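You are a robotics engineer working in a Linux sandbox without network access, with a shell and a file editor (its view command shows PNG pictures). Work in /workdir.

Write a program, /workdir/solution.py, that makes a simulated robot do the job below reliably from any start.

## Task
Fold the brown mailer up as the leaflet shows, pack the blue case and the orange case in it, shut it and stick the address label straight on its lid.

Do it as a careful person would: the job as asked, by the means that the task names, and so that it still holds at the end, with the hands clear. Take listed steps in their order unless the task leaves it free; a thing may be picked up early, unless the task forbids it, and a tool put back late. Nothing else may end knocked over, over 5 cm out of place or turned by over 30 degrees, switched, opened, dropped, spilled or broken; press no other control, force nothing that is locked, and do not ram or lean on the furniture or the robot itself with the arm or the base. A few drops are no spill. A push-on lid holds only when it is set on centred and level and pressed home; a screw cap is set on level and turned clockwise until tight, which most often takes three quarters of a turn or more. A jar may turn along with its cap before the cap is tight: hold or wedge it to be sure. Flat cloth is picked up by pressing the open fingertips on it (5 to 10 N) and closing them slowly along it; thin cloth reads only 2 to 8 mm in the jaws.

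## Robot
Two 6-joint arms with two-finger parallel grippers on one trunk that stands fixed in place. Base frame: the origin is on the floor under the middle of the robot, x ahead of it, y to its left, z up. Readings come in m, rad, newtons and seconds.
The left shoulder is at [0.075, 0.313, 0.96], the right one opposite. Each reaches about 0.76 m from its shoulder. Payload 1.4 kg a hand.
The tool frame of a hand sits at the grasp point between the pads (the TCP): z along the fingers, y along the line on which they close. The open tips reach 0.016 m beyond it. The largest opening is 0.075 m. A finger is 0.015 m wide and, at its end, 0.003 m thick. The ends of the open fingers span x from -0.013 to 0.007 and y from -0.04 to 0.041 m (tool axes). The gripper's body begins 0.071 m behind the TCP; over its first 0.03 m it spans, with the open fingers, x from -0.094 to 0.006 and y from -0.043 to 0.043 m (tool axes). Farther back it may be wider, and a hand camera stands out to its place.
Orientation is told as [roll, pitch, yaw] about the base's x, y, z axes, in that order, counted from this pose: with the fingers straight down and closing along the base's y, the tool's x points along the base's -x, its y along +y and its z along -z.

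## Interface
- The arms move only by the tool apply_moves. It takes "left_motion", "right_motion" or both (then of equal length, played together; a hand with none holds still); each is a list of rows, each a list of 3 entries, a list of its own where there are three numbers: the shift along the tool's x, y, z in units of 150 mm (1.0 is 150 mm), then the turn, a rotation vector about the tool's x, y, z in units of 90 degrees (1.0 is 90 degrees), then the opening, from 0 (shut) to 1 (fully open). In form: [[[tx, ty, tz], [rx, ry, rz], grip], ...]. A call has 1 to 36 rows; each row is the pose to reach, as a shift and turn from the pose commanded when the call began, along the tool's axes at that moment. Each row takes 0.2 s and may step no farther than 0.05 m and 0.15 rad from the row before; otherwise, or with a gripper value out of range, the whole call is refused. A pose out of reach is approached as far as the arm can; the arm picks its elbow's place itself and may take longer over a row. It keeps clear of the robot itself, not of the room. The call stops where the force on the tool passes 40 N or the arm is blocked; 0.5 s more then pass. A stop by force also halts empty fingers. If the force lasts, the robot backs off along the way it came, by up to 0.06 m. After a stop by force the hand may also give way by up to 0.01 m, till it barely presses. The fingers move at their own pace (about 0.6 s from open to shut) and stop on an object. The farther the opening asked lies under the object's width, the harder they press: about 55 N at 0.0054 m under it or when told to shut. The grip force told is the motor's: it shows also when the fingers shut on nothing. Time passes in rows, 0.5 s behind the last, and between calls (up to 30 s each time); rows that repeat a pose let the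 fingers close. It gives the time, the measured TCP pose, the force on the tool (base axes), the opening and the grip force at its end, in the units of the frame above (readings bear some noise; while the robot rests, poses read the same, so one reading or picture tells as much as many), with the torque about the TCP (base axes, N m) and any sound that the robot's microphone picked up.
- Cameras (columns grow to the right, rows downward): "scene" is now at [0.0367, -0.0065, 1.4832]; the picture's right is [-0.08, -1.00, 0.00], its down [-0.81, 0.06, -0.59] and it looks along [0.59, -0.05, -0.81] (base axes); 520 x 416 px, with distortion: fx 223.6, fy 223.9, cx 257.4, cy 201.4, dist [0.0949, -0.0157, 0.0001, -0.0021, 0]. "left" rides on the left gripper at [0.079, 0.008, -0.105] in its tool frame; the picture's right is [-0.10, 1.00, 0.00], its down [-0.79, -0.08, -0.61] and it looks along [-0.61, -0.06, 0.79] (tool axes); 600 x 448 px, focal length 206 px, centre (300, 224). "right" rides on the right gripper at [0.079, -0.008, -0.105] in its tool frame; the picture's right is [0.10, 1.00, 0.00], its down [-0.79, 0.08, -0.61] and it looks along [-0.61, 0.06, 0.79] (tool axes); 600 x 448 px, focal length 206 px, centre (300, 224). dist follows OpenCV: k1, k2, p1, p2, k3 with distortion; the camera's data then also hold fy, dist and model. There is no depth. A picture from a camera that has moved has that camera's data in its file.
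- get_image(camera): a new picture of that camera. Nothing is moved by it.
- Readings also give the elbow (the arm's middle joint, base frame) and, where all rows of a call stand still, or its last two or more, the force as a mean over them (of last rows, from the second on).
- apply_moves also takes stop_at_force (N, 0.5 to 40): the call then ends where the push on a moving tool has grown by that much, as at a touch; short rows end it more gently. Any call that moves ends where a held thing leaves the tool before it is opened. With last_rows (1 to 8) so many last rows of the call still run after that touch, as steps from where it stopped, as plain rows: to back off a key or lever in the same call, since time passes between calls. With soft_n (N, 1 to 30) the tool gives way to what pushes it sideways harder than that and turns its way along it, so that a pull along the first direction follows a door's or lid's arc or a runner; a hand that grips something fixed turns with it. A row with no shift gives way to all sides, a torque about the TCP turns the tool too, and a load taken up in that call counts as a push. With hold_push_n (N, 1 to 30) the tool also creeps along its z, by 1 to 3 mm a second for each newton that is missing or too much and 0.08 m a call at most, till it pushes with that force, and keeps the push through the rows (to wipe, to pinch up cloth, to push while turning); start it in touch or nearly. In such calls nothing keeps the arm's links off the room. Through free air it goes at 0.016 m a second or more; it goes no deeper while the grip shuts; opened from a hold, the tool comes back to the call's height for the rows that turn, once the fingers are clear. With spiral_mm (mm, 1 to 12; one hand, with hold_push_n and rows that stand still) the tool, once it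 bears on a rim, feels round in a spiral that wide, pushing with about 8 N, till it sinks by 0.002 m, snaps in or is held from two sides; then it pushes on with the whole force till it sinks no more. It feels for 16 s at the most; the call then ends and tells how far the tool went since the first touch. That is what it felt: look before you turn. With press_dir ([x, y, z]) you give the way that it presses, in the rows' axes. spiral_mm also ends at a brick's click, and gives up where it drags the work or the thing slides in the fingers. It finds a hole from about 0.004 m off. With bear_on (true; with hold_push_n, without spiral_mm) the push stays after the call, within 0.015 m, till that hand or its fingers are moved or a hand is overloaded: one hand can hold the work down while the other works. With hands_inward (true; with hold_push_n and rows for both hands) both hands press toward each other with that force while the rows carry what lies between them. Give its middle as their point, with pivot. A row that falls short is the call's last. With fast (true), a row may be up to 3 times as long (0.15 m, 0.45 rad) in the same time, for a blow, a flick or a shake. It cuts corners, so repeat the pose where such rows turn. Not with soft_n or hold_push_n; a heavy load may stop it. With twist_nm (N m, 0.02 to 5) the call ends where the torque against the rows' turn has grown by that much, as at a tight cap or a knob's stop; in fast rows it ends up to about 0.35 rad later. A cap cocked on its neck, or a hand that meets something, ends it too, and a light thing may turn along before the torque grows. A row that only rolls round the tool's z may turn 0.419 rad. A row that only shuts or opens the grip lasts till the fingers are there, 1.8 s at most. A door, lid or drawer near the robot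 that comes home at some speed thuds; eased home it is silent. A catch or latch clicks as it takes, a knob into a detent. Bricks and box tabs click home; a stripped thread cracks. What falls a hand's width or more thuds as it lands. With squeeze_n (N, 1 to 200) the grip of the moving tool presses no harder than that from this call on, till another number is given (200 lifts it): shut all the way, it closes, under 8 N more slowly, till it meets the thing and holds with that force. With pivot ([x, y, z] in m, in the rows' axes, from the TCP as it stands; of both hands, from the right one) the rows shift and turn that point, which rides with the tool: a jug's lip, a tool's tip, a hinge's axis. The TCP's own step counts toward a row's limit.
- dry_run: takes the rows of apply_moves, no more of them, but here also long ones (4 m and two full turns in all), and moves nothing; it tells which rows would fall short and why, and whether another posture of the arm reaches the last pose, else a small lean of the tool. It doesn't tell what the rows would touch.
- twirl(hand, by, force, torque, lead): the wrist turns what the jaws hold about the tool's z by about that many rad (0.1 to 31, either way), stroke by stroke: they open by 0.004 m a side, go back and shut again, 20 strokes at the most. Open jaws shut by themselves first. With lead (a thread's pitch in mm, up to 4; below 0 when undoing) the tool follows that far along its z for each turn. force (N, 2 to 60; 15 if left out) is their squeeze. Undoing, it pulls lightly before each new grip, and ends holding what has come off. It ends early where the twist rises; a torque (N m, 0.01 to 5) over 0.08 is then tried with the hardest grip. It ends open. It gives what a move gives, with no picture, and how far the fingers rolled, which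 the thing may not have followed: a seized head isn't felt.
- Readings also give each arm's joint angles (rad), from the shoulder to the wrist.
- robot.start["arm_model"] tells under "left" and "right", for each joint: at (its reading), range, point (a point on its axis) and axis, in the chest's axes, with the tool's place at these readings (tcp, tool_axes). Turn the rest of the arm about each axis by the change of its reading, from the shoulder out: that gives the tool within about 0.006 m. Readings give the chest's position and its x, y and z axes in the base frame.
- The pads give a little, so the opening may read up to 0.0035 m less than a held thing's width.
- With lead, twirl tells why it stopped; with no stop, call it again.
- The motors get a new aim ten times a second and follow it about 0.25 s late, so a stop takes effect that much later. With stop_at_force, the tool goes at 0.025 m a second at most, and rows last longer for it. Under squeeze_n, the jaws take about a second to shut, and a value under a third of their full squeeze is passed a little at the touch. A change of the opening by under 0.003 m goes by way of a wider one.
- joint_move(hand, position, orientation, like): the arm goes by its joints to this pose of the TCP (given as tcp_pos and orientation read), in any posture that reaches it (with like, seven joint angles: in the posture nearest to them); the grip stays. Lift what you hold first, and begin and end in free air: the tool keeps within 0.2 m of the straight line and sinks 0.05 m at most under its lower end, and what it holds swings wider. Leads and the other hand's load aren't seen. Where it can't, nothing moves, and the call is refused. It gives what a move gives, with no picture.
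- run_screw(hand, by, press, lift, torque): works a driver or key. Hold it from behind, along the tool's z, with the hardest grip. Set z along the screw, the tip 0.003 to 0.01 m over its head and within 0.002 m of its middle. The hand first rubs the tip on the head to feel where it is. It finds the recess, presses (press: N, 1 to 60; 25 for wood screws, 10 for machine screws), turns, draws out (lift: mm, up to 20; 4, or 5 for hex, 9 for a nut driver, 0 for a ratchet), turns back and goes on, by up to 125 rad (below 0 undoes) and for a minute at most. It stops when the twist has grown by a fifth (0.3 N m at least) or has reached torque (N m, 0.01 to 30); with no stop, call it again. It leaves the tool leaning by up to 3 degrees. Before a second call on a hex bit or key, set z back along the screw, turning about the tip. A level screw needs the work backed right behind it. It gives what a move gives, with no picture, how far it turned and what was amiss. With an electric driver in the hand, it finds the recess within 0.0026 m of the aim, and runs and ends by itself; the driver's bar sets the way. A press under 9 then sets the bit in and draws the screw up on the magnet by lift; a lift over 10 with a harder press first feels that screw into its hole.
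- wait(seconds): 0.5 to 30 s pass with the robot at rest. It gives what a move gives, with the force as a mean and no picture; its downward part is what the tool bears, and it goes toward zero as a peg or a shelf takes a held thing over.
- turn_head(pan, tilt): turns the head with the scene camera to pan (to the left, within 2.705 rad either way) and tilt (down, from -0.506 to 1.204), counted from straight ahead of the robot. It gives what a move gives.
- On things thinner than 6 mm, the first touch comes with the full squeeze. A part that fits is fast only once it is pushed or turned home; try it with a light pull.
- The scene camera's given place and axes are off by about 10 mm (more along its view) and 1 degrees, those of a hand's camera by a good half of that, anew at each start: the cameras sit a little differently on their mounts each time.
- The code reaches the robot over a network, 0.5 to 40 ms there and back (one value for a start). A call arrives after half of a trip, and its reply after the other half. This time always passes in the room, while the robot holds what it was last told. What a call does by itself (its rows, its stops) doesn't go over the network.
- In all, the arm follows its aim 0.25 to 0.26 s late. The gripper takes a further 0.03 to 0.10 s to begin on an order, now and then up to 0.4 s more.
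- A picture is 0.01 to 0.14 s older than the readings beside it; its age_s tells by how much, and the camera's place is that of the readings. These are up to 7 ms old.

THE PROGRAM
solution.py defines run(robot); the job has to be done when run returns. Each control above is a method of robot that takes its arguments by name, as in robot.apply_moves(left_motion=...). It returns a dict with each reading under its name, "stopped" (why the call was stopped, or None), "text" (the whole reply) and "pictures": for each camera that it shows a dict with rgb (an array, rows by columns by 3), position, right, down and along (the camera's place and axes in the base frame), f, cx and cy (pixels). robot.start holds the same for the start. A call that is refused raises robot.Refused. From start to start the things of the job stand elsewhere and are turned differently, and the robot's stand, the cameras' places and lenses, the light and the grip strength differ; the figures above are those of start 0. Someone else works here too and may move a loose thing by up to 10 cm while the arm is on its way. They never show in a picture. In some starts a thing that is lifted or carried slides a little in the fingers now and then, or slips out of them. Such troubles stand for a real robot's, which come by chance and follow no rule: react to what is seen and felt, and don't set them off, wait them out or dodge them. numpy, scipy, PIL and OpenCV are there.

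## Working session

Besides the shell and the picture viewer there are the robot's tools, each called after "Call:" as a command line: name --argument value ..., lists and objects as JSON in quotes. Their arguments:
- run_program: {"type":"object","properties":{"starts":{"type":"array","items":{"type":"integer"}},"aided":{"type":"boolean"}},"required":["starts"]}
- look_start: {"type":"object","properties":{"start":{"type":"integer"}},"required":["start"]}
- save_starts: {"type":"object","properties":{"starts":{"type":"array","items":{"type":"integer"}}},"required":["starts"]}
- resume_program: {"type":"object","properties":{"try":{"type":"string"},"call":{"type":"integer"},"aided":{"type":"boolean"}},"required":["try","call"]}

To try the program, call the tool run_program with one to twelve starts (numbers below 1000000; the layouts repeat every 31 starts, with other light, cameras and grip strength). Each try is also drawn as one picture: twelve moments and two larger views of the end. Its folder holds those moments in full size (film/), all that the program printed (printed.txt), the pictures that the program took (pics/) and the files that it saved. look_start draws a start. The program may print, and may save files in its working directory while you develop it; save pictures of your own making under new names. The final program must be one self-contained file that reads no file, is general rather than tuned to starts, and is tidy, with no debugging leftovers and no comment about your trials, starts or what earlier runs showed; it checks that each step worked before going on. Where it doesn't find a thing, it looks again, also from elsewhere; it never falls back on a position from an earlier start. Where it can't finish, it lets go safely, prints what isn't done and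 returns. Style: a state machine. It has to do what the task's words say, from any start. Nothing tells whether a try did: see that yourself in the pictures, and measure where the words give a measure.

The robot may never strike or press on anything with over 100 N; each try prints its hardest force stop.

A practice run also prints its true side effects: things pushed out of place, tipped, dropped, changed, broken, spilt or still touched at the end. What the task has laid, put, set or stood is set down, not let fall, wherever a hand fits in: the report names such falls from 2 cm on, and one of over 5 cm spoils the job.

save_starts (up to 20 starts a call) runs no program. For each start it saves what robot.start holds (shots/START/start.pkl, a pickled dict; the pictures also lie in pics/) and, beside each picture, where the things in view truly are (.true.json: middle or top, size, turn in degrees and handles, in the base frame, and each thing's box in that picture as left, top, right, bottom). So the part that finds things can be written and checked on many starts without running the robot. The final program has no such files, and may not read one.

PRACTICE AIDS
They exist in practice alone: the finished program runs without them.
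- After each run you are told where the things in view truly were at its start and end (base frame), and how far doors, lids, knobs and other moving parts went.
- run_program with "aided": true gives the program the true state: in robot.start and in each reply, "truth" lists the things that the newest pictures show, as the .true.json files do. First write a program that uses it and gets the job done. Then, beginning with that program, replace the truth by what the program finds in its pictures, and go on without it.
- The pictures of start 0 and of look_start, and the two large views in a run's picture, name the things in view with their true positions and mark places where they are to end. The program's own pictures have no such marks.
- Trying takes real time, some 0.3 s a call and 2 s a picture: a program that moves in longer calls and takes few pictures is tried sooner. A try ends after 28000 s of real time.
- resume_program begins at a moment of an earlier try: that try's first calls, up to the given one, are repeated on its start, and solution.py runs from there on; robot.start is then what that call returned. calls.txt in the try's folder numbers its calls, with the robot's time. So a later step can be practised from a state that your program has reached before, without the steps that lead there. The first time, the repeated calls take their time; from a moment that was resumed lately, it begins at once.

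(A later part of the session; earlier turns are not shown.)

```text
truly, at the start (base frame, m): brown mailer middle [0.494, 0.058, 0.741], turned 151.0 degrees; blue case middle [0.64, 0.26, 0.748], turned -171.0 degrees; brown mailer inside top [0.492, 0.054, 0.743], turned 151.0 degrees; orange case middle [0.487, 0.303, 0.748], turned 31.0 degrees; address label middle [0.488, -0.35, 0.815], turned -90.0 degrees; yellow plug middle [0.34, 0.588, 0.747], turned 5.0 degrees; yellow plug middle [0.386, 0.588, 0.747], turned 1.0 degrees; brown mailer tuck flap middle [0.386, -0.139, 0.741], turned to -0.0 degrees (shut 90.0, open 0.0); brown mailer right lid wing middle [0.34, -0.032, 0.741], turned to 0.0 degrees (shut 90.0, open 0.0); brown mailer lid middle [0.421, -0.076, 0.741], turned to -0.0 degrees (shut 90.0, open 0.0); yellow lead middle [0.363, 0.462, 0.743]; green plug middle [0.424, 0.588, 0.747], turned 177.0 degrees; brown mailer right back ear middle [0.369, 0.04, 0.741], turned to 0.0 degrees (shut 90.0, open 0.0); green plug middle [0.47, 0.588, 0.747], turned 1.0 degrees; brown mailer back wall middle [0.457, -0.01, 0.741], turned to -0.0 degrees (shut 90.0, open 0.0); green lead middle [0.447, 0.462, 0.743]
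truly, at the end (base frame, m): brown mailer middle [0.44, 0.046, 0.741], turned -83.0 degrees; address label middle [0.445, 0.028, 0.796], turned -83.0 degrees; yellow lead middle [0.363, 0.462, 0.743]; green lead middle [0.447, 0.462, 0.743]; yellow plug middle [0.34, 0.588, 0.747], turned 5.0 degrees; yellow plug middle [0.386, 0.588, 0.747], turned 1.0 degrees; green plug middle [0.424, 0.588, 0.747], turned 177.0 degrees; label feeder middle [0.536, -0.35, 0.777], turned -90.0 degrees; brown mailer left wall top middle [0.43, 0.126, 0.797], turned to 79.1 degrees (shut 90.0, open 0.0); brown mailer left front ear middle [0.398, 0.121, 0.77], turned to 89.8 degrees (shut 90.0, open 0.0); brown mailer left outer wall middle [0.43, 0.129, 0.769], turned to 89.6 degrees (shut 90.0, open 0.0); brown mailer left inner wall middle [0.431, 0.122, 0.771], turned to 100.0 degrees (shut 90.0, open 0.0); green knurled adaptor middle [0.51, -0.725, 0.767], turned -90.0 degrees; brown mailer lid middle [0.44, 0.046, 0.794], turned to 91.4 degrees (shut 90.0, open 0.0)
truly, parts that move: brown mailer tuck flap turns from 90 (shut) to 0 (open) degrees: -0 at the start, -0 to 116.8 on the way, 87.9 at the end; brown mailer right lid wing turns from 90 (shut) to 0 (open) degrees: 0 at the start, -0.1 to 172 on the way, 99.4 at the end; brown mailer lid turns from 90 (shut) to 0 (open) degrees: -0 at the start, -15.6 to 91.4 on the way, 91.4 at the end; brown mailer right back ear turns from 90 (shut) to 0 (open) degrees: 0 at the start, -5.7 to 157.7 on the way, 89.3 at the end; brown mailer back wall turns from 90 (shut) to 0 (open) degrees: -0 at the start, -0 to 140.5 on the way, 91.4 at the end; brown mailer left lid wing turns from 90 (shut) to 0 (open) degrees: 0 at the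 start, 0 to 172 on the way, 100.2 at the end; brown mailer right inner wall turns from 90 (shut) to 0 (open) degrees: -0 at the start, -0 to 108 on the way, 99.4 at the end; brown mailer right front ear turns from 90 (shut) to 0 (open) degrees: -0 at the start, -0 to 156 on the way, 89.8 at the end

start 108: the program ran to its end; ended at 846 s after 462 calls; force stops 1, the hardest at 40 N; side effects: none; picture: runs/127_start108/film.png
truly, at the start (base frame, m): brown mailer middle [0.453, 0.031, 0.741], turned -75.0 degrees; blue case middle [0.419, 0.302, 0.748], turned 51.0 degrees; brown mailer inside top [0.456, 0.032, 0.743], turned -75.0 degrees; orange case middle [0.526, 0.36, 0.748], turned 132.0 degrees; address label middle [0.565, -0.222, 0.815], turned -101.0 degrees; brown mailer left inner wall middle [0.409, 0.197, 0.741], turned to -0.0 degrees (shut 90.0, open 0.0); brown mailer left wall top middle [0.416, 0.168, 0.741], turned to -0.0 degrees (shut 90.0, open 0.0); brown mailer left front ear middle [0.354, 0.11, 0.741], turned to -0.0 degrees (shut 90.0, open 0.0); brown mailer left outer wall middle [0.424, 0.138, 0.741], turned to -0.0 degrees (shut 90.0, open 0.0); brown mailer front wall middle [0.378, 0.011, 0.741], turned to 0.0 degrees (shut 90.0, open 0.0); brown mailer right front ear middle [0.405, -0.086, 0.741], turned to -0.0 degrees (shut 90.0, open 0.0); brown mailer left back ear middle [0.5, 0.148, 0.741], turned to 0.0 degrees (shut 90.0, open 0.0); brown mailer right outer wall middle [0.481, -0.076, 0.741], turned to -0.0 degrees (shut 90.0, open 0.0); brown mailer right wall top middle [0.489, -0.106, 0.741], turned to -0.0 degrees (shut 90.0, open 0.0); brown mailer right inner wall middle [0.496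, -0.135, 0.741], turned to -0.0 degrees (shut 90.0, open 0.0); brown mailer left lid wing middle [0.577, 0.159, 0.741], turned to 0.0 degrees (shut 90.0, open 0.0)
truly, at the end (base frame, m): brown mailer middle [0.458, 0.059, 0.741], turned -81.0 degrees; address label middle [0.46, 0.042, 0.796], turned -81.0 degrees; yellow lead middle [0.413, 0.562, 0.743]; green lead middle [0.497, 0.562, 0.743]; yellow plug middle [0.39, 0.688, 0.747], turned 5.0 degrees; brown mailer left wall top middle [0.445, 0.139, 0.797], turned to 80.5 degrees (shut 90.0, open 0.0); yellow plug middle [0.436, 0.688, 0.747], turned 1.0 degrees; brown mailer left front ear middle [0.414, 0.134, 0.77], turned to 89.8 degrees (shut 90.0, open 0.0); brown mailer left outer wall middle [0.445, 0.142, 0.769], turned to 89.6 degrees (shut 90.0, open 0.0); brown mailer left inner wall middle [0.446, 0.135, 0.771], turned to 98.6 degrees (shut 90.0, open 0.0); green knurled adaptor middle [0.56, -0.625, 0.767], turned -90.0 degrees; green plug middle [0.474, 0.688, 0.747], turned 178.0 degrees; label feeder middle [0.612, -0.232, 0.777], turned -101.0 degrees; green plug middle [0.52, 0.688, 0.747], turned 1.0 degrees
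truly, parts that move: brown mailer left inner wall turns from 90 (shut) to 0 (open) degrees: -0 at the start, -4 to 110 on the way, 98.6 at the end; brown mailer left wall top turns from 90 (shut) to 0 (open) degrees: -0 at the start, -3 to 90.7 on the way, 80.5 at the end; brown mailer left front ear turns from 90 (shut) to 0 (open) degrees: -0 at the start, -1 to 151.1 on the way, 89.8 at the end; brown mailer left outer wall turns from 90 (shut) to 0 (open) degrees: -0 at the start, -0 to 90.5 on the way, 89.6 at the end; brown mailer front wall turns from 90 (shut) to 0 (open) degrees: 0 at the start, -4.2 to 85.9 on the way, 81.4 at the end; brown mailer right front ear turns from 90 (shut) to 0 (open) degrees: -0 at the start, -0 to 154.3 on the way, 89.8 at the end; brown mailer left back ear turns from 90 (shut) to 0 (open) degrees: 0 at the start, -5.2 to 155.8 on the way, 89.4 at the end; brown mailer right outer wall turns from 90 (shut) to 0 (open) degrees: -0 at the start, -1.5 to 91.1 on the way, 89.6 at the end

start 109: the program ran to its end; ended at 886 s after 483 calls; force stops 0; side effects: none; picture: runs/127_start109/film.png
truly, at the start (base frame, m): brown mailer middle [0.496, -0.005, 0.741], turned 27.0 degrees; blue case middle [0.428, 0.292, 0.748], turned 93.0 degrees; brown mailer inside top [0.494, -0.001, 0.743], turned 27.0 degrees; orange case middle [0.69, 0.323, 0.748], turned -52.0 degrees; address label middle [0.674, -0.228, 0.815], turned -57.0 degrees; brown mailer left inner wall middle [0.343, -0.083, 0.741], turned to -0.0 degrees (shut 90.0, open 0.0); brown mailer left wall top middle [0.37, -0.07, 0.741], turned to -0.0 degrees (shut 90.0, open 0.0); brown mailer left outer wall middle [0.397,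 -0.056, 0.741], turned to -0.0 degrees (shut 90.0, open 0.0); brown mailer left front ear middle [0.44, -0.118, 0.741], turned to -0.0 degrees (shut 90.0, open 0.0); brown mailer left back ear middle [0.372, 0.016, 0.741], turned to 0.0 degrees (shut 90.0, open 0.0); brown mailer left lid wing middle [0.345, 0.089, 0.741], turned to 0.0 degrees (shut 90.0, open 0.0); brown mailer front wall middle [0.531, -0.073, 0.741], turned to 0.0 degrees (shut 90.0, open 0.0); yellow lead middle [0.413, 0.512, 0.743]; brown mailer back wall middle [0.461, 0.064, 0.741], turned to -0.0 degrees (shut 90.0, open 0.0); yellow plug middle [0.39, 0.638, 0.747], turned 5.0 degrees; brown mailer lid middle [0.427, 0.131, 0.741], turned to -0.0 degrees (shut 90.0, open 0.0)
truly, at the end (base frame, m): brown mailer middle [0.439, 0.085, 0.741], turned -81.0 degrees; address label middle [0.442, 0.065, 0.796], turned -81.0 degrees; yellow lead middle [0.413, 0.512, 0.743]; green lead middle [0.497, 0.512, 0.743]; yellow plug middle [0.39, 0.638, 0.747], turned 5.0 degrees; brown mailer left wall top middle [0.426, 0.164, 0.797], turned to 78.8 degrees (shut 90.0, open 0.0); yellow plug middle [0.436, 0.638, 0.747], turned 1.0 degrees; brown mailer left front ear middle [0.395, 0.159, 0.77], turned to 89.8 degrees (shut 90.0, open 0.0); brown mailer left outer wall middle [0.426, 0.167, 0.769], turned to 89.6 degrees (shut 90.0, open 0.0); brown mailer left inner wall middle [0.427, 0.16, 0.771], turned to 100.3 degrees (shut 90.0, open 0.0); brown mailer lid middle [0.439, 0.085, 0.794], turned to 91.4 degrees (shut 90.0, open 0.0); brown mailer front wall middle [0.386, 0.076, 0.768], turned to 81.3 degrees (shut 90.0, open 0.0); brown mailer tuck flap middle [0.392, 0.077, 0.768], turned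 to 87.9 degrees (shut 90.0, open 0.0); green knurled adaptor middle [0.56, -0.675, 0.767], turned -90.0 degrees
truly, parts that move: brown mailer left inner wall turns from 90 (shut) to 0 (open) degrees: -0 at the start, -1.8 to 110.3 on the way, 100.3 at the end; brown mailer left wall top turns from 90 (shut) to 0 (open) degrees: -0 at the start, -1.6 to 91.5 on the way, 78.8 at the end; brown mailer left outer wall turns from 90 (shut) to 0 (open) degrees: -0 at the start, -0 to 90.5 on the way, 89.6 at the end; brown mailer left front ear turns from 90 (shut) to 0 (open) degrees: -0 at the start, -0.7 to 146.4 on the way, 89.8 at the end; brown mailer left back ear turns from 90 (shut) to 0 (open) degrees: 0 at the start, -5.1 to 158.8 on the way, 89.4 at the end; brown mailer left lid wing turns from 90 (shut) to 0 (open) degrees: 0 at the start, 0 to 172 on the way, 98.7 at the end; brown mailer front wall turns from 90 (shut) to 0 (open) degrees: 0 at the start, -2.2 to 86.4 on the way, 81.3 at the end; brown mailer back wall turns from 90 (shut) to 0 (open) degrees: -0 at the start, -0 to 139.5 on the way, 91.4 at the end

start 110: the program ran to its end; ended at 12 s after 10 calls; force stops 0; side effects: none; picture: runs/127_start110/film.png
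truly, at the start (base frame, m): brown mailer middle [0.527, -0.126, 0.741], turned 13.0 degrees; blue case middle [0.359, 0.137, 0.748], turned -65.0 degrees; brown mailer inside top [0.526, -0.122, 0.743], turned 13.0 degrees; orange case middle [0.415, 0.305, 0.748], turned -175.0 degrees; address label middle [0.414, -0.359, 0.815], turned -78.0 degrees; brown mailer left lid wing middle [0.403, 0.002, 0.741], turned to 0.0 degrees (shut 90.0, open 0.0); brown mailer tuck flap middle [0.476, 0.092, 0.741], turned to -0.0 degrees (shut 90.0, open 0.0); brown mailer left inner wall middle [0.36, -0.165, 0.741], turned to -0.0 degrees (shut 90.0, open 0.0); brown mailer left wall top middle [0.389, -0.158, 0.741], turned to -0.0 degrees (shut 90.0, open 0.0); brown mailer lid middle [0.493, 0.022, 0.741], turned to -0.0 degrees (shut 90.0, open 0.0); brown mailer left back ear middle [0.411, -0.075, 0.741], turned to 0.0 degrees (shut 90.0, open 0.0); brown mailer left outer wall middle [0.419, -0.151, 0.741], turned to -0.0 degrees (shut 90.0, open 0.0); brown mailer left front ear middle [0.445, -0.223, 0.741], turned to -0.0 degrees (shut 90.0, open 0.0); brown mailer back wall middle [0.51, -0.051, 0.741], turned to -0.0 degrees (shut 90.0, open 0.0); label feeder middle [0.461, -0.349, 0.777], turned -78.0 degrees; brown mailer right lid wing middle [0.582, 0.043, 0.741], turned to 0.0 degrees (shut 90.0, open 0.0)
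truly, at the end (base frame, m): brown mailer middle [0.527, -0.126, 0.741], turned 13.0 degrees; blue case middle [0.359, 0.137, 0.748], turned -65.0 degrees; brown mailer inside top [0.526, -0.122, 0.743], turned 13.0 degrees; orange case middle [0.415, 0.305, 0.748], turned -175.0 degrees; address label middle [0.414, -0.359, 0.815], turned -78.0 degrees; yellow lead middle [0.363, 0.462, 0.743]; label feeder middle [0.461, -0.349, 0.777], turned -78.0 degrees; green lead middle [0.447, 0.462, 0.743]; yellow plug middle [0.34, 0.588, 0.747], turned 5.0 degrees; yellow plug middle [0.386, 0.588, 0.747], turned 1.0 degrees; green plug middle [0.424, 0.588, 0.747], turned 177.0 degrees; green plug middle [0.47, 0.588, 0.747], turned 1.0 degrees; brown mailer left front ear middle [0.445, -0.223, 0.741], turned to -0.0 degrees (shut 90.0, open 0.0); brown mailer left inner wall middle [0.36, -0.165, 0.741], turned to -0.0 degrees (shut 90.0, open 0.0); brown mailer left wall top middle [0.389, -0.158, 0.741], turned to -0.0 degrees (shut 90.0, open 0.0); brown mailer left outer wall middle [0.419, -0.151, 0.741], turned to -0.0 degrees (shut 90.0, open 0.0)
truly, parts that move: brown mailer left lid wing turns from 90 (shut) to 0 (open) degrees: 0 at the start, 0 to 0 on the way, 0 at the end; brown mailer tuck flap turns from 90 (shut) to 0 (open) degrees: -0 at the start, -0 to -0 on the way, -0 at the end; brown mailer left inner wall turns from 90 (shut) to 0 (open) degrees: -0 at the start, -0 to -0 on the way, -0 at the end; brown mailer left wall top turns from 90 (shut) to 0 (open) degrees: -0 at the start, -0 to -0 on the way, -0 at the end; brown mailer lid turns from 90 (shut) to 0 (open) degrees: -0 at the start, -0 to -0 on the way, -0 at the end; brown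 mailer left back ear turns from 90 (shut) to 0 (open) degrees: 0 at the start, 0 to 0 on the way, 0 at the end; brown mailer left outer wall turns from 90 (shut) to 0 (open) degrees: -0 at the start, -0 to -0 on the way, -0 at the end; brown mailer left front ear turns from 90 (shut) to 0 (open) degrees: -0 at the start, -0 to -0 on the way, -0 at the end
Stopped, as the label isn't to be seen. Not done: left side, right side, blue case, orange case, lid, label.

start 111: the program ran to its end; ended at 841 s after 460 calls; force stops 0; side effects: none; picture: runs/127_start111/film.png
truly, at the start (base frame, m): brown mailer middle [0.469, 0.081, 0.741], turned -121.0 degrees; blue case middle [0.453, 0.359, 0.748], turned 55.0 degrees; brown mailer inside top [0.472, 0.079, 0.743], turned -121.0 degrees; orange case middle [0.565, 0.391, 0.748], turned 101.0 degrees; address label middle [0.62, -0.189, 0.815], turned -80.0 degrees; brown mailer right front ear middle [0.352, 0.033, 0.741], turned to -0.0 degrees (shut 90.0, open 0.0); brown mailer right inner wall middle [0.38, -0.066, 0.741], turned to -0.0 degrees (shut 90.0, open 0.0); brown mailer right wall top middle [0.396, -0.04, 0.741], turned to -0.0 degrees (shut 90.0, open 0.0); brown mailer left front ear middle [0.456, 0.207, 0.741], turned to -0.0 degrees (shut 90.0, open 0.0); brown mailer front wall middle [0.403, 0.121, 0.741], turned to 0.0 degrees (shut 90.0, open 0.0); brown mailer right outer wall middle [0.412, -0.014, 0.741], turned to -0.0 degrees (shut 90.0, open 0.0); brown mailer right back ear middle [0.481, -0.044, 0.741], turned to 0.0 degrees (shut 90.0, open 0.0); brown mailer left outer wall middle [0.526, 0.177, 0.741], turned to -0.0 degrees (shut 90.0, open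 0.0); brown mailer left wall top middle [0.541, 0.203, 0.741], turned to -0.0 degrees (shut 90.0, open 0.0); brown mailer left inner wall middle [0.557, 0.229, 0.741], turned to -0.0 degrees (shut 90.0, open 0.0); brown mailer back wall middle [0.535, 0.042, 0.741], turned to -0.0 degrees (shut 90.0, open 0.0)
truly, at the end (base frame, m): brown mailer middle [0.461, 0.067, 0.741], turned -80.0 degrees; address label middle [0.467, 0.05, 0.796], turned -80.0 degrees; yellow lead middle [0.363, 0.612, 0.743]; green lead middle [0.447, 0.612, 0.743]; green knurled adaptor middle [0.51, -0.575, 0.767], turned -90.0 degrees; brown mailer left wall top middle [0.447, 0.146, 0.797], turned to 81.0 degrees (shut 90.0, open 0.0); brown mailer left front ear middle [0.416, 0.14, 0.77], turned to 89.8 degrees (shut 90.0, open 0.0); brown mailer left outer wall middle [0.447, 0.149, 0.769], turned to 89.5 degrees (shut 90.0, open 0.0); brown mailer left inner wall middle [0.448, 0.142, 0.771], turned to 98.2 degrees (shut 90.0, open 0.0); yellow plug middle [0.34, 0.738, 0.747], turned 5.0 degrees; yellow plug middle [0.386, 0.738, 0.747], turned 1.0 degrees; green plug middle [0.424, 0.738, 0.747], turned 178.0 degrees; yellow knurled adaptor middle [0.63, -0.575, 0.767], turned -90.0 degrees; fittings board middle [0.6, -0.605, 0.748], turned -90.0 degrees; brown mailer lid middle [0.462, 0.067, 0.794], turned to 91.4 degrees (shut 90.0, open 0.0); brown mailer front wall middle [0.409, 0.057, 0.768], turned to 81.5 degrees (shut 90.0, open 0.0)
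truly, parts that move: brown mailer right front ear turns from 90 (shut) to 0 (open) degrees: -0 at the start, -0 to 156.9 on the way, 89.8 at the end; brown mailer right inner wall turns from 90 (shut) to 0 (open) degrees: -0 at the start, -0 to 108.9 on the way, 98.4 at the end; brown mailer right wall top turns from 90 (shut) to 0 (open) degrees: -0 at the start, -0.1 to 86.1 on the way, 80.7 at the end; brown mailer left front ear turns from 90 (shut) to 0 (open) degrees: -0 at the start, -0.9 to 148.9 on the way, 89.8 at the end; brown mailer front wall turns from 90 (shut) to 0 (open) degrees: 0 at the start, -3.4 to 86.4 on the way, 81.5 at the end; brown mailer right outer wall turns from 90 (shut) to 0 (open) degrees: -0 at the start, -1.6 to 90.9 on the way, 89.6 at the end; brown mailer right back ear turns from 90 (shut) to 0 (open) degrees: 0 at the start, -5 to 150.8 on the way, 89.4 at the end; brown mailer left outer wall turns from 90 (shut) to 0 (open) degrees: -0 at the start, -0 to 90.5 on the way, 89.5 at the end

start 112: the program ran to its end; ended at 939 s after 511 calls; force stops 0; side effects: none; picture: runs/127_start112/film.png
truly, at the start (base frame, m): brown mailer middle [0.336, 0.004, 0.741], turned -102.0 degrees; blue case middle [0.596, 0.038, 0.748], turned -116.0 degrees; brown mailer inside top [0.34, 0.003, 0.743], turned -102.0 degrees; orange case middle [0.451, 0.257, 0.748], turned -117.0 degrees; address label middle [0.559, -0.373, 0.815], turned -75.0 degrees; brown mailer right outer wall middle [0.313, -0.104, 0.741], turned to -0.0 degrees (shut 90.0, open 0.0); brown mailer right wall top middle [0.307, -0.135, 0.741], turned to -0.0 degrees (shut 90.0, open 0.0); brown mailer right inner wall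 middle [0.3, -0.164, 0.741], turned to -0.0 degrees (shut 90.0, open 0.0); brown mailer left front ear middle [0.284, 0.119, 0.741], turned to -0.0 degrees (shut 90.0, open 0.0); brown mailer right front ear middle [0.241, -0.079, 0.741], turned to -0.0 degrees (shut 90.0, open 0.0); brown mailer left outer wall middle [0.36, 0.113, 0.741], turned to -0.0 degrees (shut 90.0, open 0.0); brown mailer right back ear middle [0.389, -0.111, 0.741], turned to 0.0 degrees (shut 90.0, open 0.0); brown mailer left wall top middle [0.366, 0.143, 0.741], turned to -0.0 degrees (shut 90.0, open 0.0); brown mailer left inner wall middle [0.372, 0.172, 0.741], turned to -0.0 degrees (shut 90.0, open 0.0); brown mailer front wall middle [0.261, 0.02, 0.741], turned to 0.0 degrees (shut 90.0, open 0.0); brown mailer left back ear middle [0.431, 0.087, 0.741], turned to 0.0 degrees (shut 90.0, open 0.0)
truly, at the end (base frame, m): brown mailer middle [0.466, 0.056, 0.741], turned -79.0 degrees; address label middle [0.471, 0.037, 0.796], turned -79.0 degrees; yellow lead middle [0.313, 0.412, 0.743]; green lead middle [0.397, 0.412, 0.743]; yellow plug middle [0.29, 0.538, 0.747], turned 5.0 degrees; yellow plug middle [0.336, 0.538, 0.747], turned 1.0 degrees; green plug middle [0.374, 0.538, 0.747], turned 177.0 degrees; green plug middle [0.42, 0.538, 0.747], turned 1.0 degrees; brown mailer left wall top middle [0.451, 0.135, 0.797], turned to 81.8 degrees (shut 90.0, open 0.0); brown mailer left front ear middle [0.419, 0.128, 0.77], turned to 89.8 degrees (shut 90.0, open 0.0); label feeder middle [0.605, -0.36, 0.777], turned -75.0 degrees; brown mailer left outer wall middle [0.45, 0.138, 0.769], turned to 89.5 degrees (shut 90.0, open 0.0); brown mailer left inner wall middle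 [0.452, 0.131, 0.771], turned to 97.4 degrees (shut 90.0, open 0.0); brown mailer lid middle [0.467, 0.056, 0.794], turned to 91.4 degrees (shut 90.0, open 0.0)
truly, parts that move: brown mailer right outer wall turns from 90 (shut) to 0 (open) degrees: -0 at the start, -1.6 to 91.4 on the way, 89.6 at the end; brown mailer right wall top turns from 90 (shut) to 0 (open) degrees: -0 at the start, -0 to 85.9 on the way, 79.8 at the end; brown mailer right inner wall turns from 90 (shut) to 0 (open) degrees: -0 at the start, -0 to 106.5 on the way, 99.4 at the end; brown mailer left front ear turns from 90 (shut) to 0 (open) degrees: -0 at the start, -1.5 to 152.8 on the way, 89.8 at the end; brown mailer right front ear turns from 90 (shut) to 0 (open) degrees: -0 at the start, -0 to 156.4 on the way, 89.7 at the end; brown mailer left outer wall turns from 90 (shut) to 0 (open) degrees: -0 at the start, -0 to 90.5 on the way, 89.5 at the end; brown mailer right back ear turns from 90 (shut) to 0 (open) degrees: 0 at the start, -5.1 to 156.7 on the way, 89.4 at the end; brown mailer left wall top turns from 90 (shut) to 0 (open) degrees: -0 at the start, -1.4 to 91.8 on the way, 81.8 at the end

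start 113: the program ran to its end; ended at 866 s after 455 calls; force stops 0; side effects: none; picture: runs/127_start113/film.png
truly, at the start (base frame, m): brown mailer middle [0.43, 0.042, 0.741], turned -112.0 degrees; blue case middle [0.373, 0.339, 0.748], turned 12.0 degrees; brown mailer inside top [0.434, 0.041, 0.743], turned -112.0 degrees; orange case middle [0.303, 0.249, 0.748], turned -85.0 degrees; address label middle [0.476, -0.232, 0.815], turned -100.0 degrees; brown mailer left front ear middle [0.399, 0.165, 0.741], turned to -0.0 degrees (shut 90.0, open 0.0); brown mailer front wall middle [0.359, 0.071, 0.741], turned to 0.0 degrees (shut 90.0, open 0.0); brown mailer left wall top middle [0.484, 0.174, 0.741], turned to -0.0 degrees (shut 90.0, open 0.0); brown mailer left outer wall middle [0.473, 0.145, 0.741], turned to -0.0 degrees (shut 90.0, open 0.0); brown mailer left inner wall middle [0.496, 0.201, 0.741], turned to -0.0 degrees (shut 90.0, open 0.0); green knurled adaptor middle [0.46, -0.625, 0.767], turned -90.0 degrees; brown mailer left back ear middle [0.539, 0.107, 0.741], turned to 0.0 degrees (shut 90.0, open 0.0); brown mailer right front ear middle [0.322, -0.023, 0.741], turned to -0.0 degrees (shut 90.0, open 0.0); label feeder middle [0.523, -0.24, 0.777], turned -100.0 degrees; brown mailer back wall middle [0.502, 0.013, 0.741], turned to -0.0 degrees (shut 90.0, open 0.0); brown mailer right outer wall middle [0.388, -0.06, 0.741], turned to -0.0 degrees (shut 90.0, open 0.0)
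truly, at the end (base frame, m): brown mailer middle [0.458, 0.056, 0.741], turned -82.0 degrees; address label middle [0.462, 0.037, 0.796], turned -82.0 degrees; yellow lead middle [0.313, 0.562, 0.743]; green lead middle [0.397, 0.562, 0.743]; green knurled adaptor middle [0.46, -0.625, 0.767], turned -90.0 degrees; label feeder middle [0.523, -0.24, 0.777], turned -100.0 degrees; yellow plug middle [0.29, 0.688, 0.747], turned 5.0 degrees; yellow plug middle [0.336, 0.688, 0.747], turned 1.0 degrees; green plug middle [0.374, 0.688, 0.747], turned 178.0 degrees; brown mailer left wall top middle [0.447, 0.136, 0.797], turned to 82.2 degrees (shut 90.0, open 0.0); brown mailer left front ear middle [0.415, 0.131, 0.77], turned to 89.8 degrees (shut 90.0, open 0.0); green plug middle [0.42, 0.688, 0.747], turned 1.0 degrees; brown mailer left outer wall middle [0.447, 0.139, 0.769], turned to 89.5 degrees (shut 90.0, open 0.0); brown mailer left inner wall middle [0.448, 0.132, 0.771], turned to 97.0 degrees (shut 90.0, open 0.0); fittings board middle [0.55, -0.655, 0.748], turned -90.0 degrees; brown mailer lid middle [0.458, 0.056, 0.794], turned to 91.4 degrees (shut 90.0, open 0.0)
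truly, parts that move: brown mailer left front ear turns from 90 (shut) to 0 (open) degrees: -0 at the start, -1 to 153.6 on the way, 89.8 at the end; brown mailer front wall turns from 90 (shut) to 0 (open) degrees: 0 at the start, -4 to 86.4 on the way, 81.5 at the end; brown mailer left wall top turns from 90 (shut) to 0 (open) degrees: -0 at the start, -1.6 to 91.9 on the way, 82.2 at the end; brown mailer left outer wall turns from 90 (shut) to 0 (open) degrees: -0 at the start, -0 to 90.5 on the way, 89.5 at the end; brown mailer left inner wall turns from 90 (shut) to 0 (open) degrees: -0 at the start, -2.3 to 110.9 on the way, 97 at the end; brown mailer left back ear turns from 90 (shut) to 0 (open) degrees: 0 at the start, -5.2 to 156.1 on the way, 89.4 at the end; brown mailer right front ear turns from 90 (shut) to 0 (open) degrees: -0 at the start, -0 to 154.2 on the way, 89.7 at the end; brown mailer back wall turns from 90 (shut) to 0 (open) degrees: -0 at the start, -0 to 139.9 on the way, 91.4 at the end

start 114: the program ran to its end; ended at 859 s after 458 calls; force stops 0; side effects: none; picture: runs/127_start114/film.png
truly, at the start (base frame, m): brown mailer middle [0.296, 0.063, 0.741], turned -84.0 degrees; blue case middle [0.373, 0.293, 0.748], turned -24.0 degrees; brown mailer inside top [0.3, 0.063, 0.743], turned -84.0 degrees; orange case middle [0.518, 0.368, 0.748], turned -72.0 degrees; address label middle [0.515, -0.276, 0.815], turned -85.0 degrees; brown mailer right outer wall middle [0.308, -0.047, 0.741], turned to -0.0 degrees (shut 90.0, open 0.0); brown mailer right front ear middle [0.232, -0.046, 0.741], turned to -0.0 degrees (shut 90.0, open 0.0); brown mailer right wall top middle [0.311, -0.078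, 0.741], turned to -0.0 degrees (shut 90.0, open 0.0); brown mailer left inner wall middle [0.279, 0.234, 0.741], turned to -0.0 degrees (shut 90.0, open 0.0); brown mailer left wall top middle [0.282, 0.204, 0.741], turned to -0.0 degrees (shut 90.0, open 0.0); brown mailer right inner wall middle [0.314, -0.108, 0.741], turned to -0.0 degrees (shut 90.0, open 0.0); brown mailer left outer wall middle [0.285, 0.173, 0.741], turned to -0.0 degrees (shut 90.0, open 0.0); brown mailer left back ear middle [0.361, 0.172, 0.741], turned to 0.0 degrees (shut 90.0, open 0.0); brown mailer right back ear middle [0.382, -0.03, 0.741], turned to 0.0 degrees (shut 90.0, open 0.0); brown mailer front wall middle [0.22, 0.055, 0.741], turned to 0.0 degrees (shut 90.0, open 0.0); brown mailer left lid wing middle [0.439, 0.17, 0.741], turned to 0.0 degrees (shut 90.0, open 0.0)
truly, at the end (base frame, m): brown mailer middle [0.45, 0.056, 0.741], turned -81.0 degrees; address label middle [0.455, 0.038, 0.796], turned -80.0 degrees; yellow lead middle [0.263, 0.512, 0.743]; green lead middle [0.347, 0.512, 0.743]; yellow plug middle [0.286, 0.638, 0.747], turned 1.0 degrees; green plug middle [0.324, 0.638, 0.747], turned 178.0 degrees; yellow plug middle [0.24, 0.638, 0.747], turned 5.0 degrees; green plug middle [0.37, 0.638, 0.747], turned 1.0 degrees; green knurled adaptor middle [0.41, -0.675, 0.767], turned -90.0 degrees; brown mailer left wall top middle [0.438, 0.136, 0.797], turned to 81.7 degrees (shut 90.0, open 0.0); label feeder middle [0.563, -0.271, 0.777], turned -85.0 degrees; brown mailer left front ear middle [0.406, 0.131, 0.77], turned to 89.8 degrees (shut 90.0, open 0.0); brown mailer left outer wall middle [0.438, 0.139, 0.769], turned to 89.5 degrees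 (shut 90.0, open 0.0); brown mailer left inner wall middle [0.439, 0.132, 0.771], turned to 97.5 degrees (shut 90.0, open 0.0); yellow knurled adaptor middle [0.53, -0.675, 0.767], turned -90.0 degrees; fittings board middle [0.5, -0.705, 0.748], turned -90.0 degrees
truly, parts that move: brown mailer right outer wall turns from 90 (shut) to 0 (open) degrees: -0 at the start, -1.3 to 91.5 on the way, 89.6 at the end; brown mailer right front ear turns from 90 (shut) to 0 (open) degrees: -0 at the start, -0 to 160.5 on the way, 89.8 at the end; brown mailer right wall top turns from 90 (shut) to 0 (open) degrees: -0 at the start, -0 to 85.3 on the way, 80.2 at the end; brown mailer left inner wall turns from 90 (shut) to 0 (open) degrees: -0 at the start, -2.2 to 107.9 on the way, 97.5 at the end; brown mailer left wall top turns from 90 (shut) to 0 (open) degrees: -0 at the start, -1.6 to 90.7 on the way, 81.7 at the end; brown mailer right inner wall turns from 90 (shut) to 0 (open) degrees: -0 at the start, -0 to 111.4 on the way, 99 at the end; brown mailer left outer wall turns from 90 (shut) to 0 (open) degrees: -0 at the start, -0 to 90.5 on the way, 89.5 at the end; brown mailer left back ear turns from 90 (shut) to 0 (open) degrees: 0 at the start, -5.2 to 156.9 on the way, 89.4 at the end

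start 115: the program ran to its end; ended at 950 s after 525 calls; force stops 0; side effects: none; picture: runs/127_start115/film.png
truly, at the start (base frame, m): brown mailer middle [0.443, -0.041, 0.741], turned -15.0 degrees; blue case middle [0.383, 0.3, 0.748], turned -168.0 degrees; brown mailer inside top [0.444, -0.037, 0.743], turned -15.0 degrees; orange case middle [0.626, 0.235, 0.748], turned -180.0 degrees; address label middle [0.495, -0.363, 0.815], turned -90.0 degrees; brown mailer left lid wing middle [0.394, 0.131, 0.741], turned to 0.0 degrees (shut 90.0, open 0.0); brown mailer left back ear middle [0.365, 0.059, 0.741], turned to 0.0 degrees (shut 90.0, open 0.0); brown mailer left front ear middle [0.325, -0.087, 0.741], turned to -0.0 degrees (shut 90.0, open 0.0); brown mailer tuck flap middle [0.502, 0.175, 0.741], turned to -0.0 degrees (shut 90.0, open 0.0); brown mailer lid middle [0.483, 0.106, 0.741], turned to -0.0 degrees (shut 90.0, open 0.0); brown mailer left outer wall middle [0.336, -0.012, 0.741], turned to -0.0 degrees (shut 90.0, open 0.0); brown mailer front wall middle [0.422, -0.115, 0.741], turned to 0.0 degrees (shut 90.0, open 0.0); brown mailer left wall top middle [0.306, -0.003, 0.741], turned to -0.0 degrees (shut 90.0, open 0.0); brown mailer left inner wall middle [0.277, 0.004, 0.741], turned to -0.0 degrees (shut 90.0, open 0.0); brown mailer back wall middle [0.463, 0.034, 0.741], turned to -0.0 degrees (shut 90.0, open 0.0); brown mailer right lid wing middle [0.572, 0.082, 0.741], turned to 0.0 degrees (shut 90.0, open 0.0)
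truly, at the end (base frame, m): brown mailer middle [0.469, 0.062, 0.741], turned -83.0 degrees; address label middle [0.472, 0.043, 0.796], turned -83.0 degrees; yellow lead middle [0.363, 0.462, 0.743]; green lead middle [0.447, 0.462, 0.743]; yellow plug middle [0.34, 0.588, 0.747], turned 5.0 degrees; yellow plug middle [0.386, 0.588, 0.747], turned 1.0 degrees; green plug middle [0.424, 0.588, 0.747], turned 177.0 degrees; label feeder middle [0.543, -0.363, 0.777], turned -90.0 degrees; green plug middle [0.47, 0.588, 0.747], turned 1.0 degrees; brown mailer left wall top middle [0.459, 0.142, 0.797], turned to 82.4 degrees (shut 90.0, open 0.0); brown mailer left front ear middle [0.427, 0.137, 0.77], turned to 89.8 degrees (shut 90.0, open 0.0); brown mailer left outer wall middle [0.459, 0.145, 0.769], turned to 89.5 degrees (shut 90.0, open 0.0); brown mailer left inner wall middle [0.46, 0.138, 0.771], turned to 96.8 degrees (shut 90.0, open 0.0); green knurled adaptor middle [0.51, -0.725, 0.767], turned -90.0 degrees
truly, parts that move: brown mailer left lid wing turns from 90 (shut) to 0 (open) degrees: 0 at the start, 0 to 171.9 on the way, 99.9 at the end; brown mailer left back ear turns from 90 (shut) to 0 (open) degrees: 0 at the start, -4.7 to 160.5 on the way, 89.4 at the end; brown mailer left front ear turns from 90 (shut) to 0 (open) degrees: -0 at the start, -0.9 to 153.8 on the way, 89.8 at the end; brown mailer tuck flap turns from 90 (shut) to 0 (open) degrees: -0 at the start, -0 to 116.9 on the way, 87.9 at the end; brown mailer lid turns from 90 (shut) to 0 (open) degrees: -0 at the start, -12.7 to 91.4 on the way, 91.4 at the end; brown mailer left outer wall turns from 90 (shut) to 0 (open) degrees: -0 at the start, -0 to 90.5 on the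 way, 89.5 at the end; brown mailer front wall turns from 90 (shut) to 0 (open) degrees: 0 at the start, -3.6 to 86.4 on the way, 81.7 at the end; brown mailer left wall top turns from 90 (shut) to 0 (open) degrees: -0 at the start, -2 to 91.3 on the way, 82.4 at the end
```

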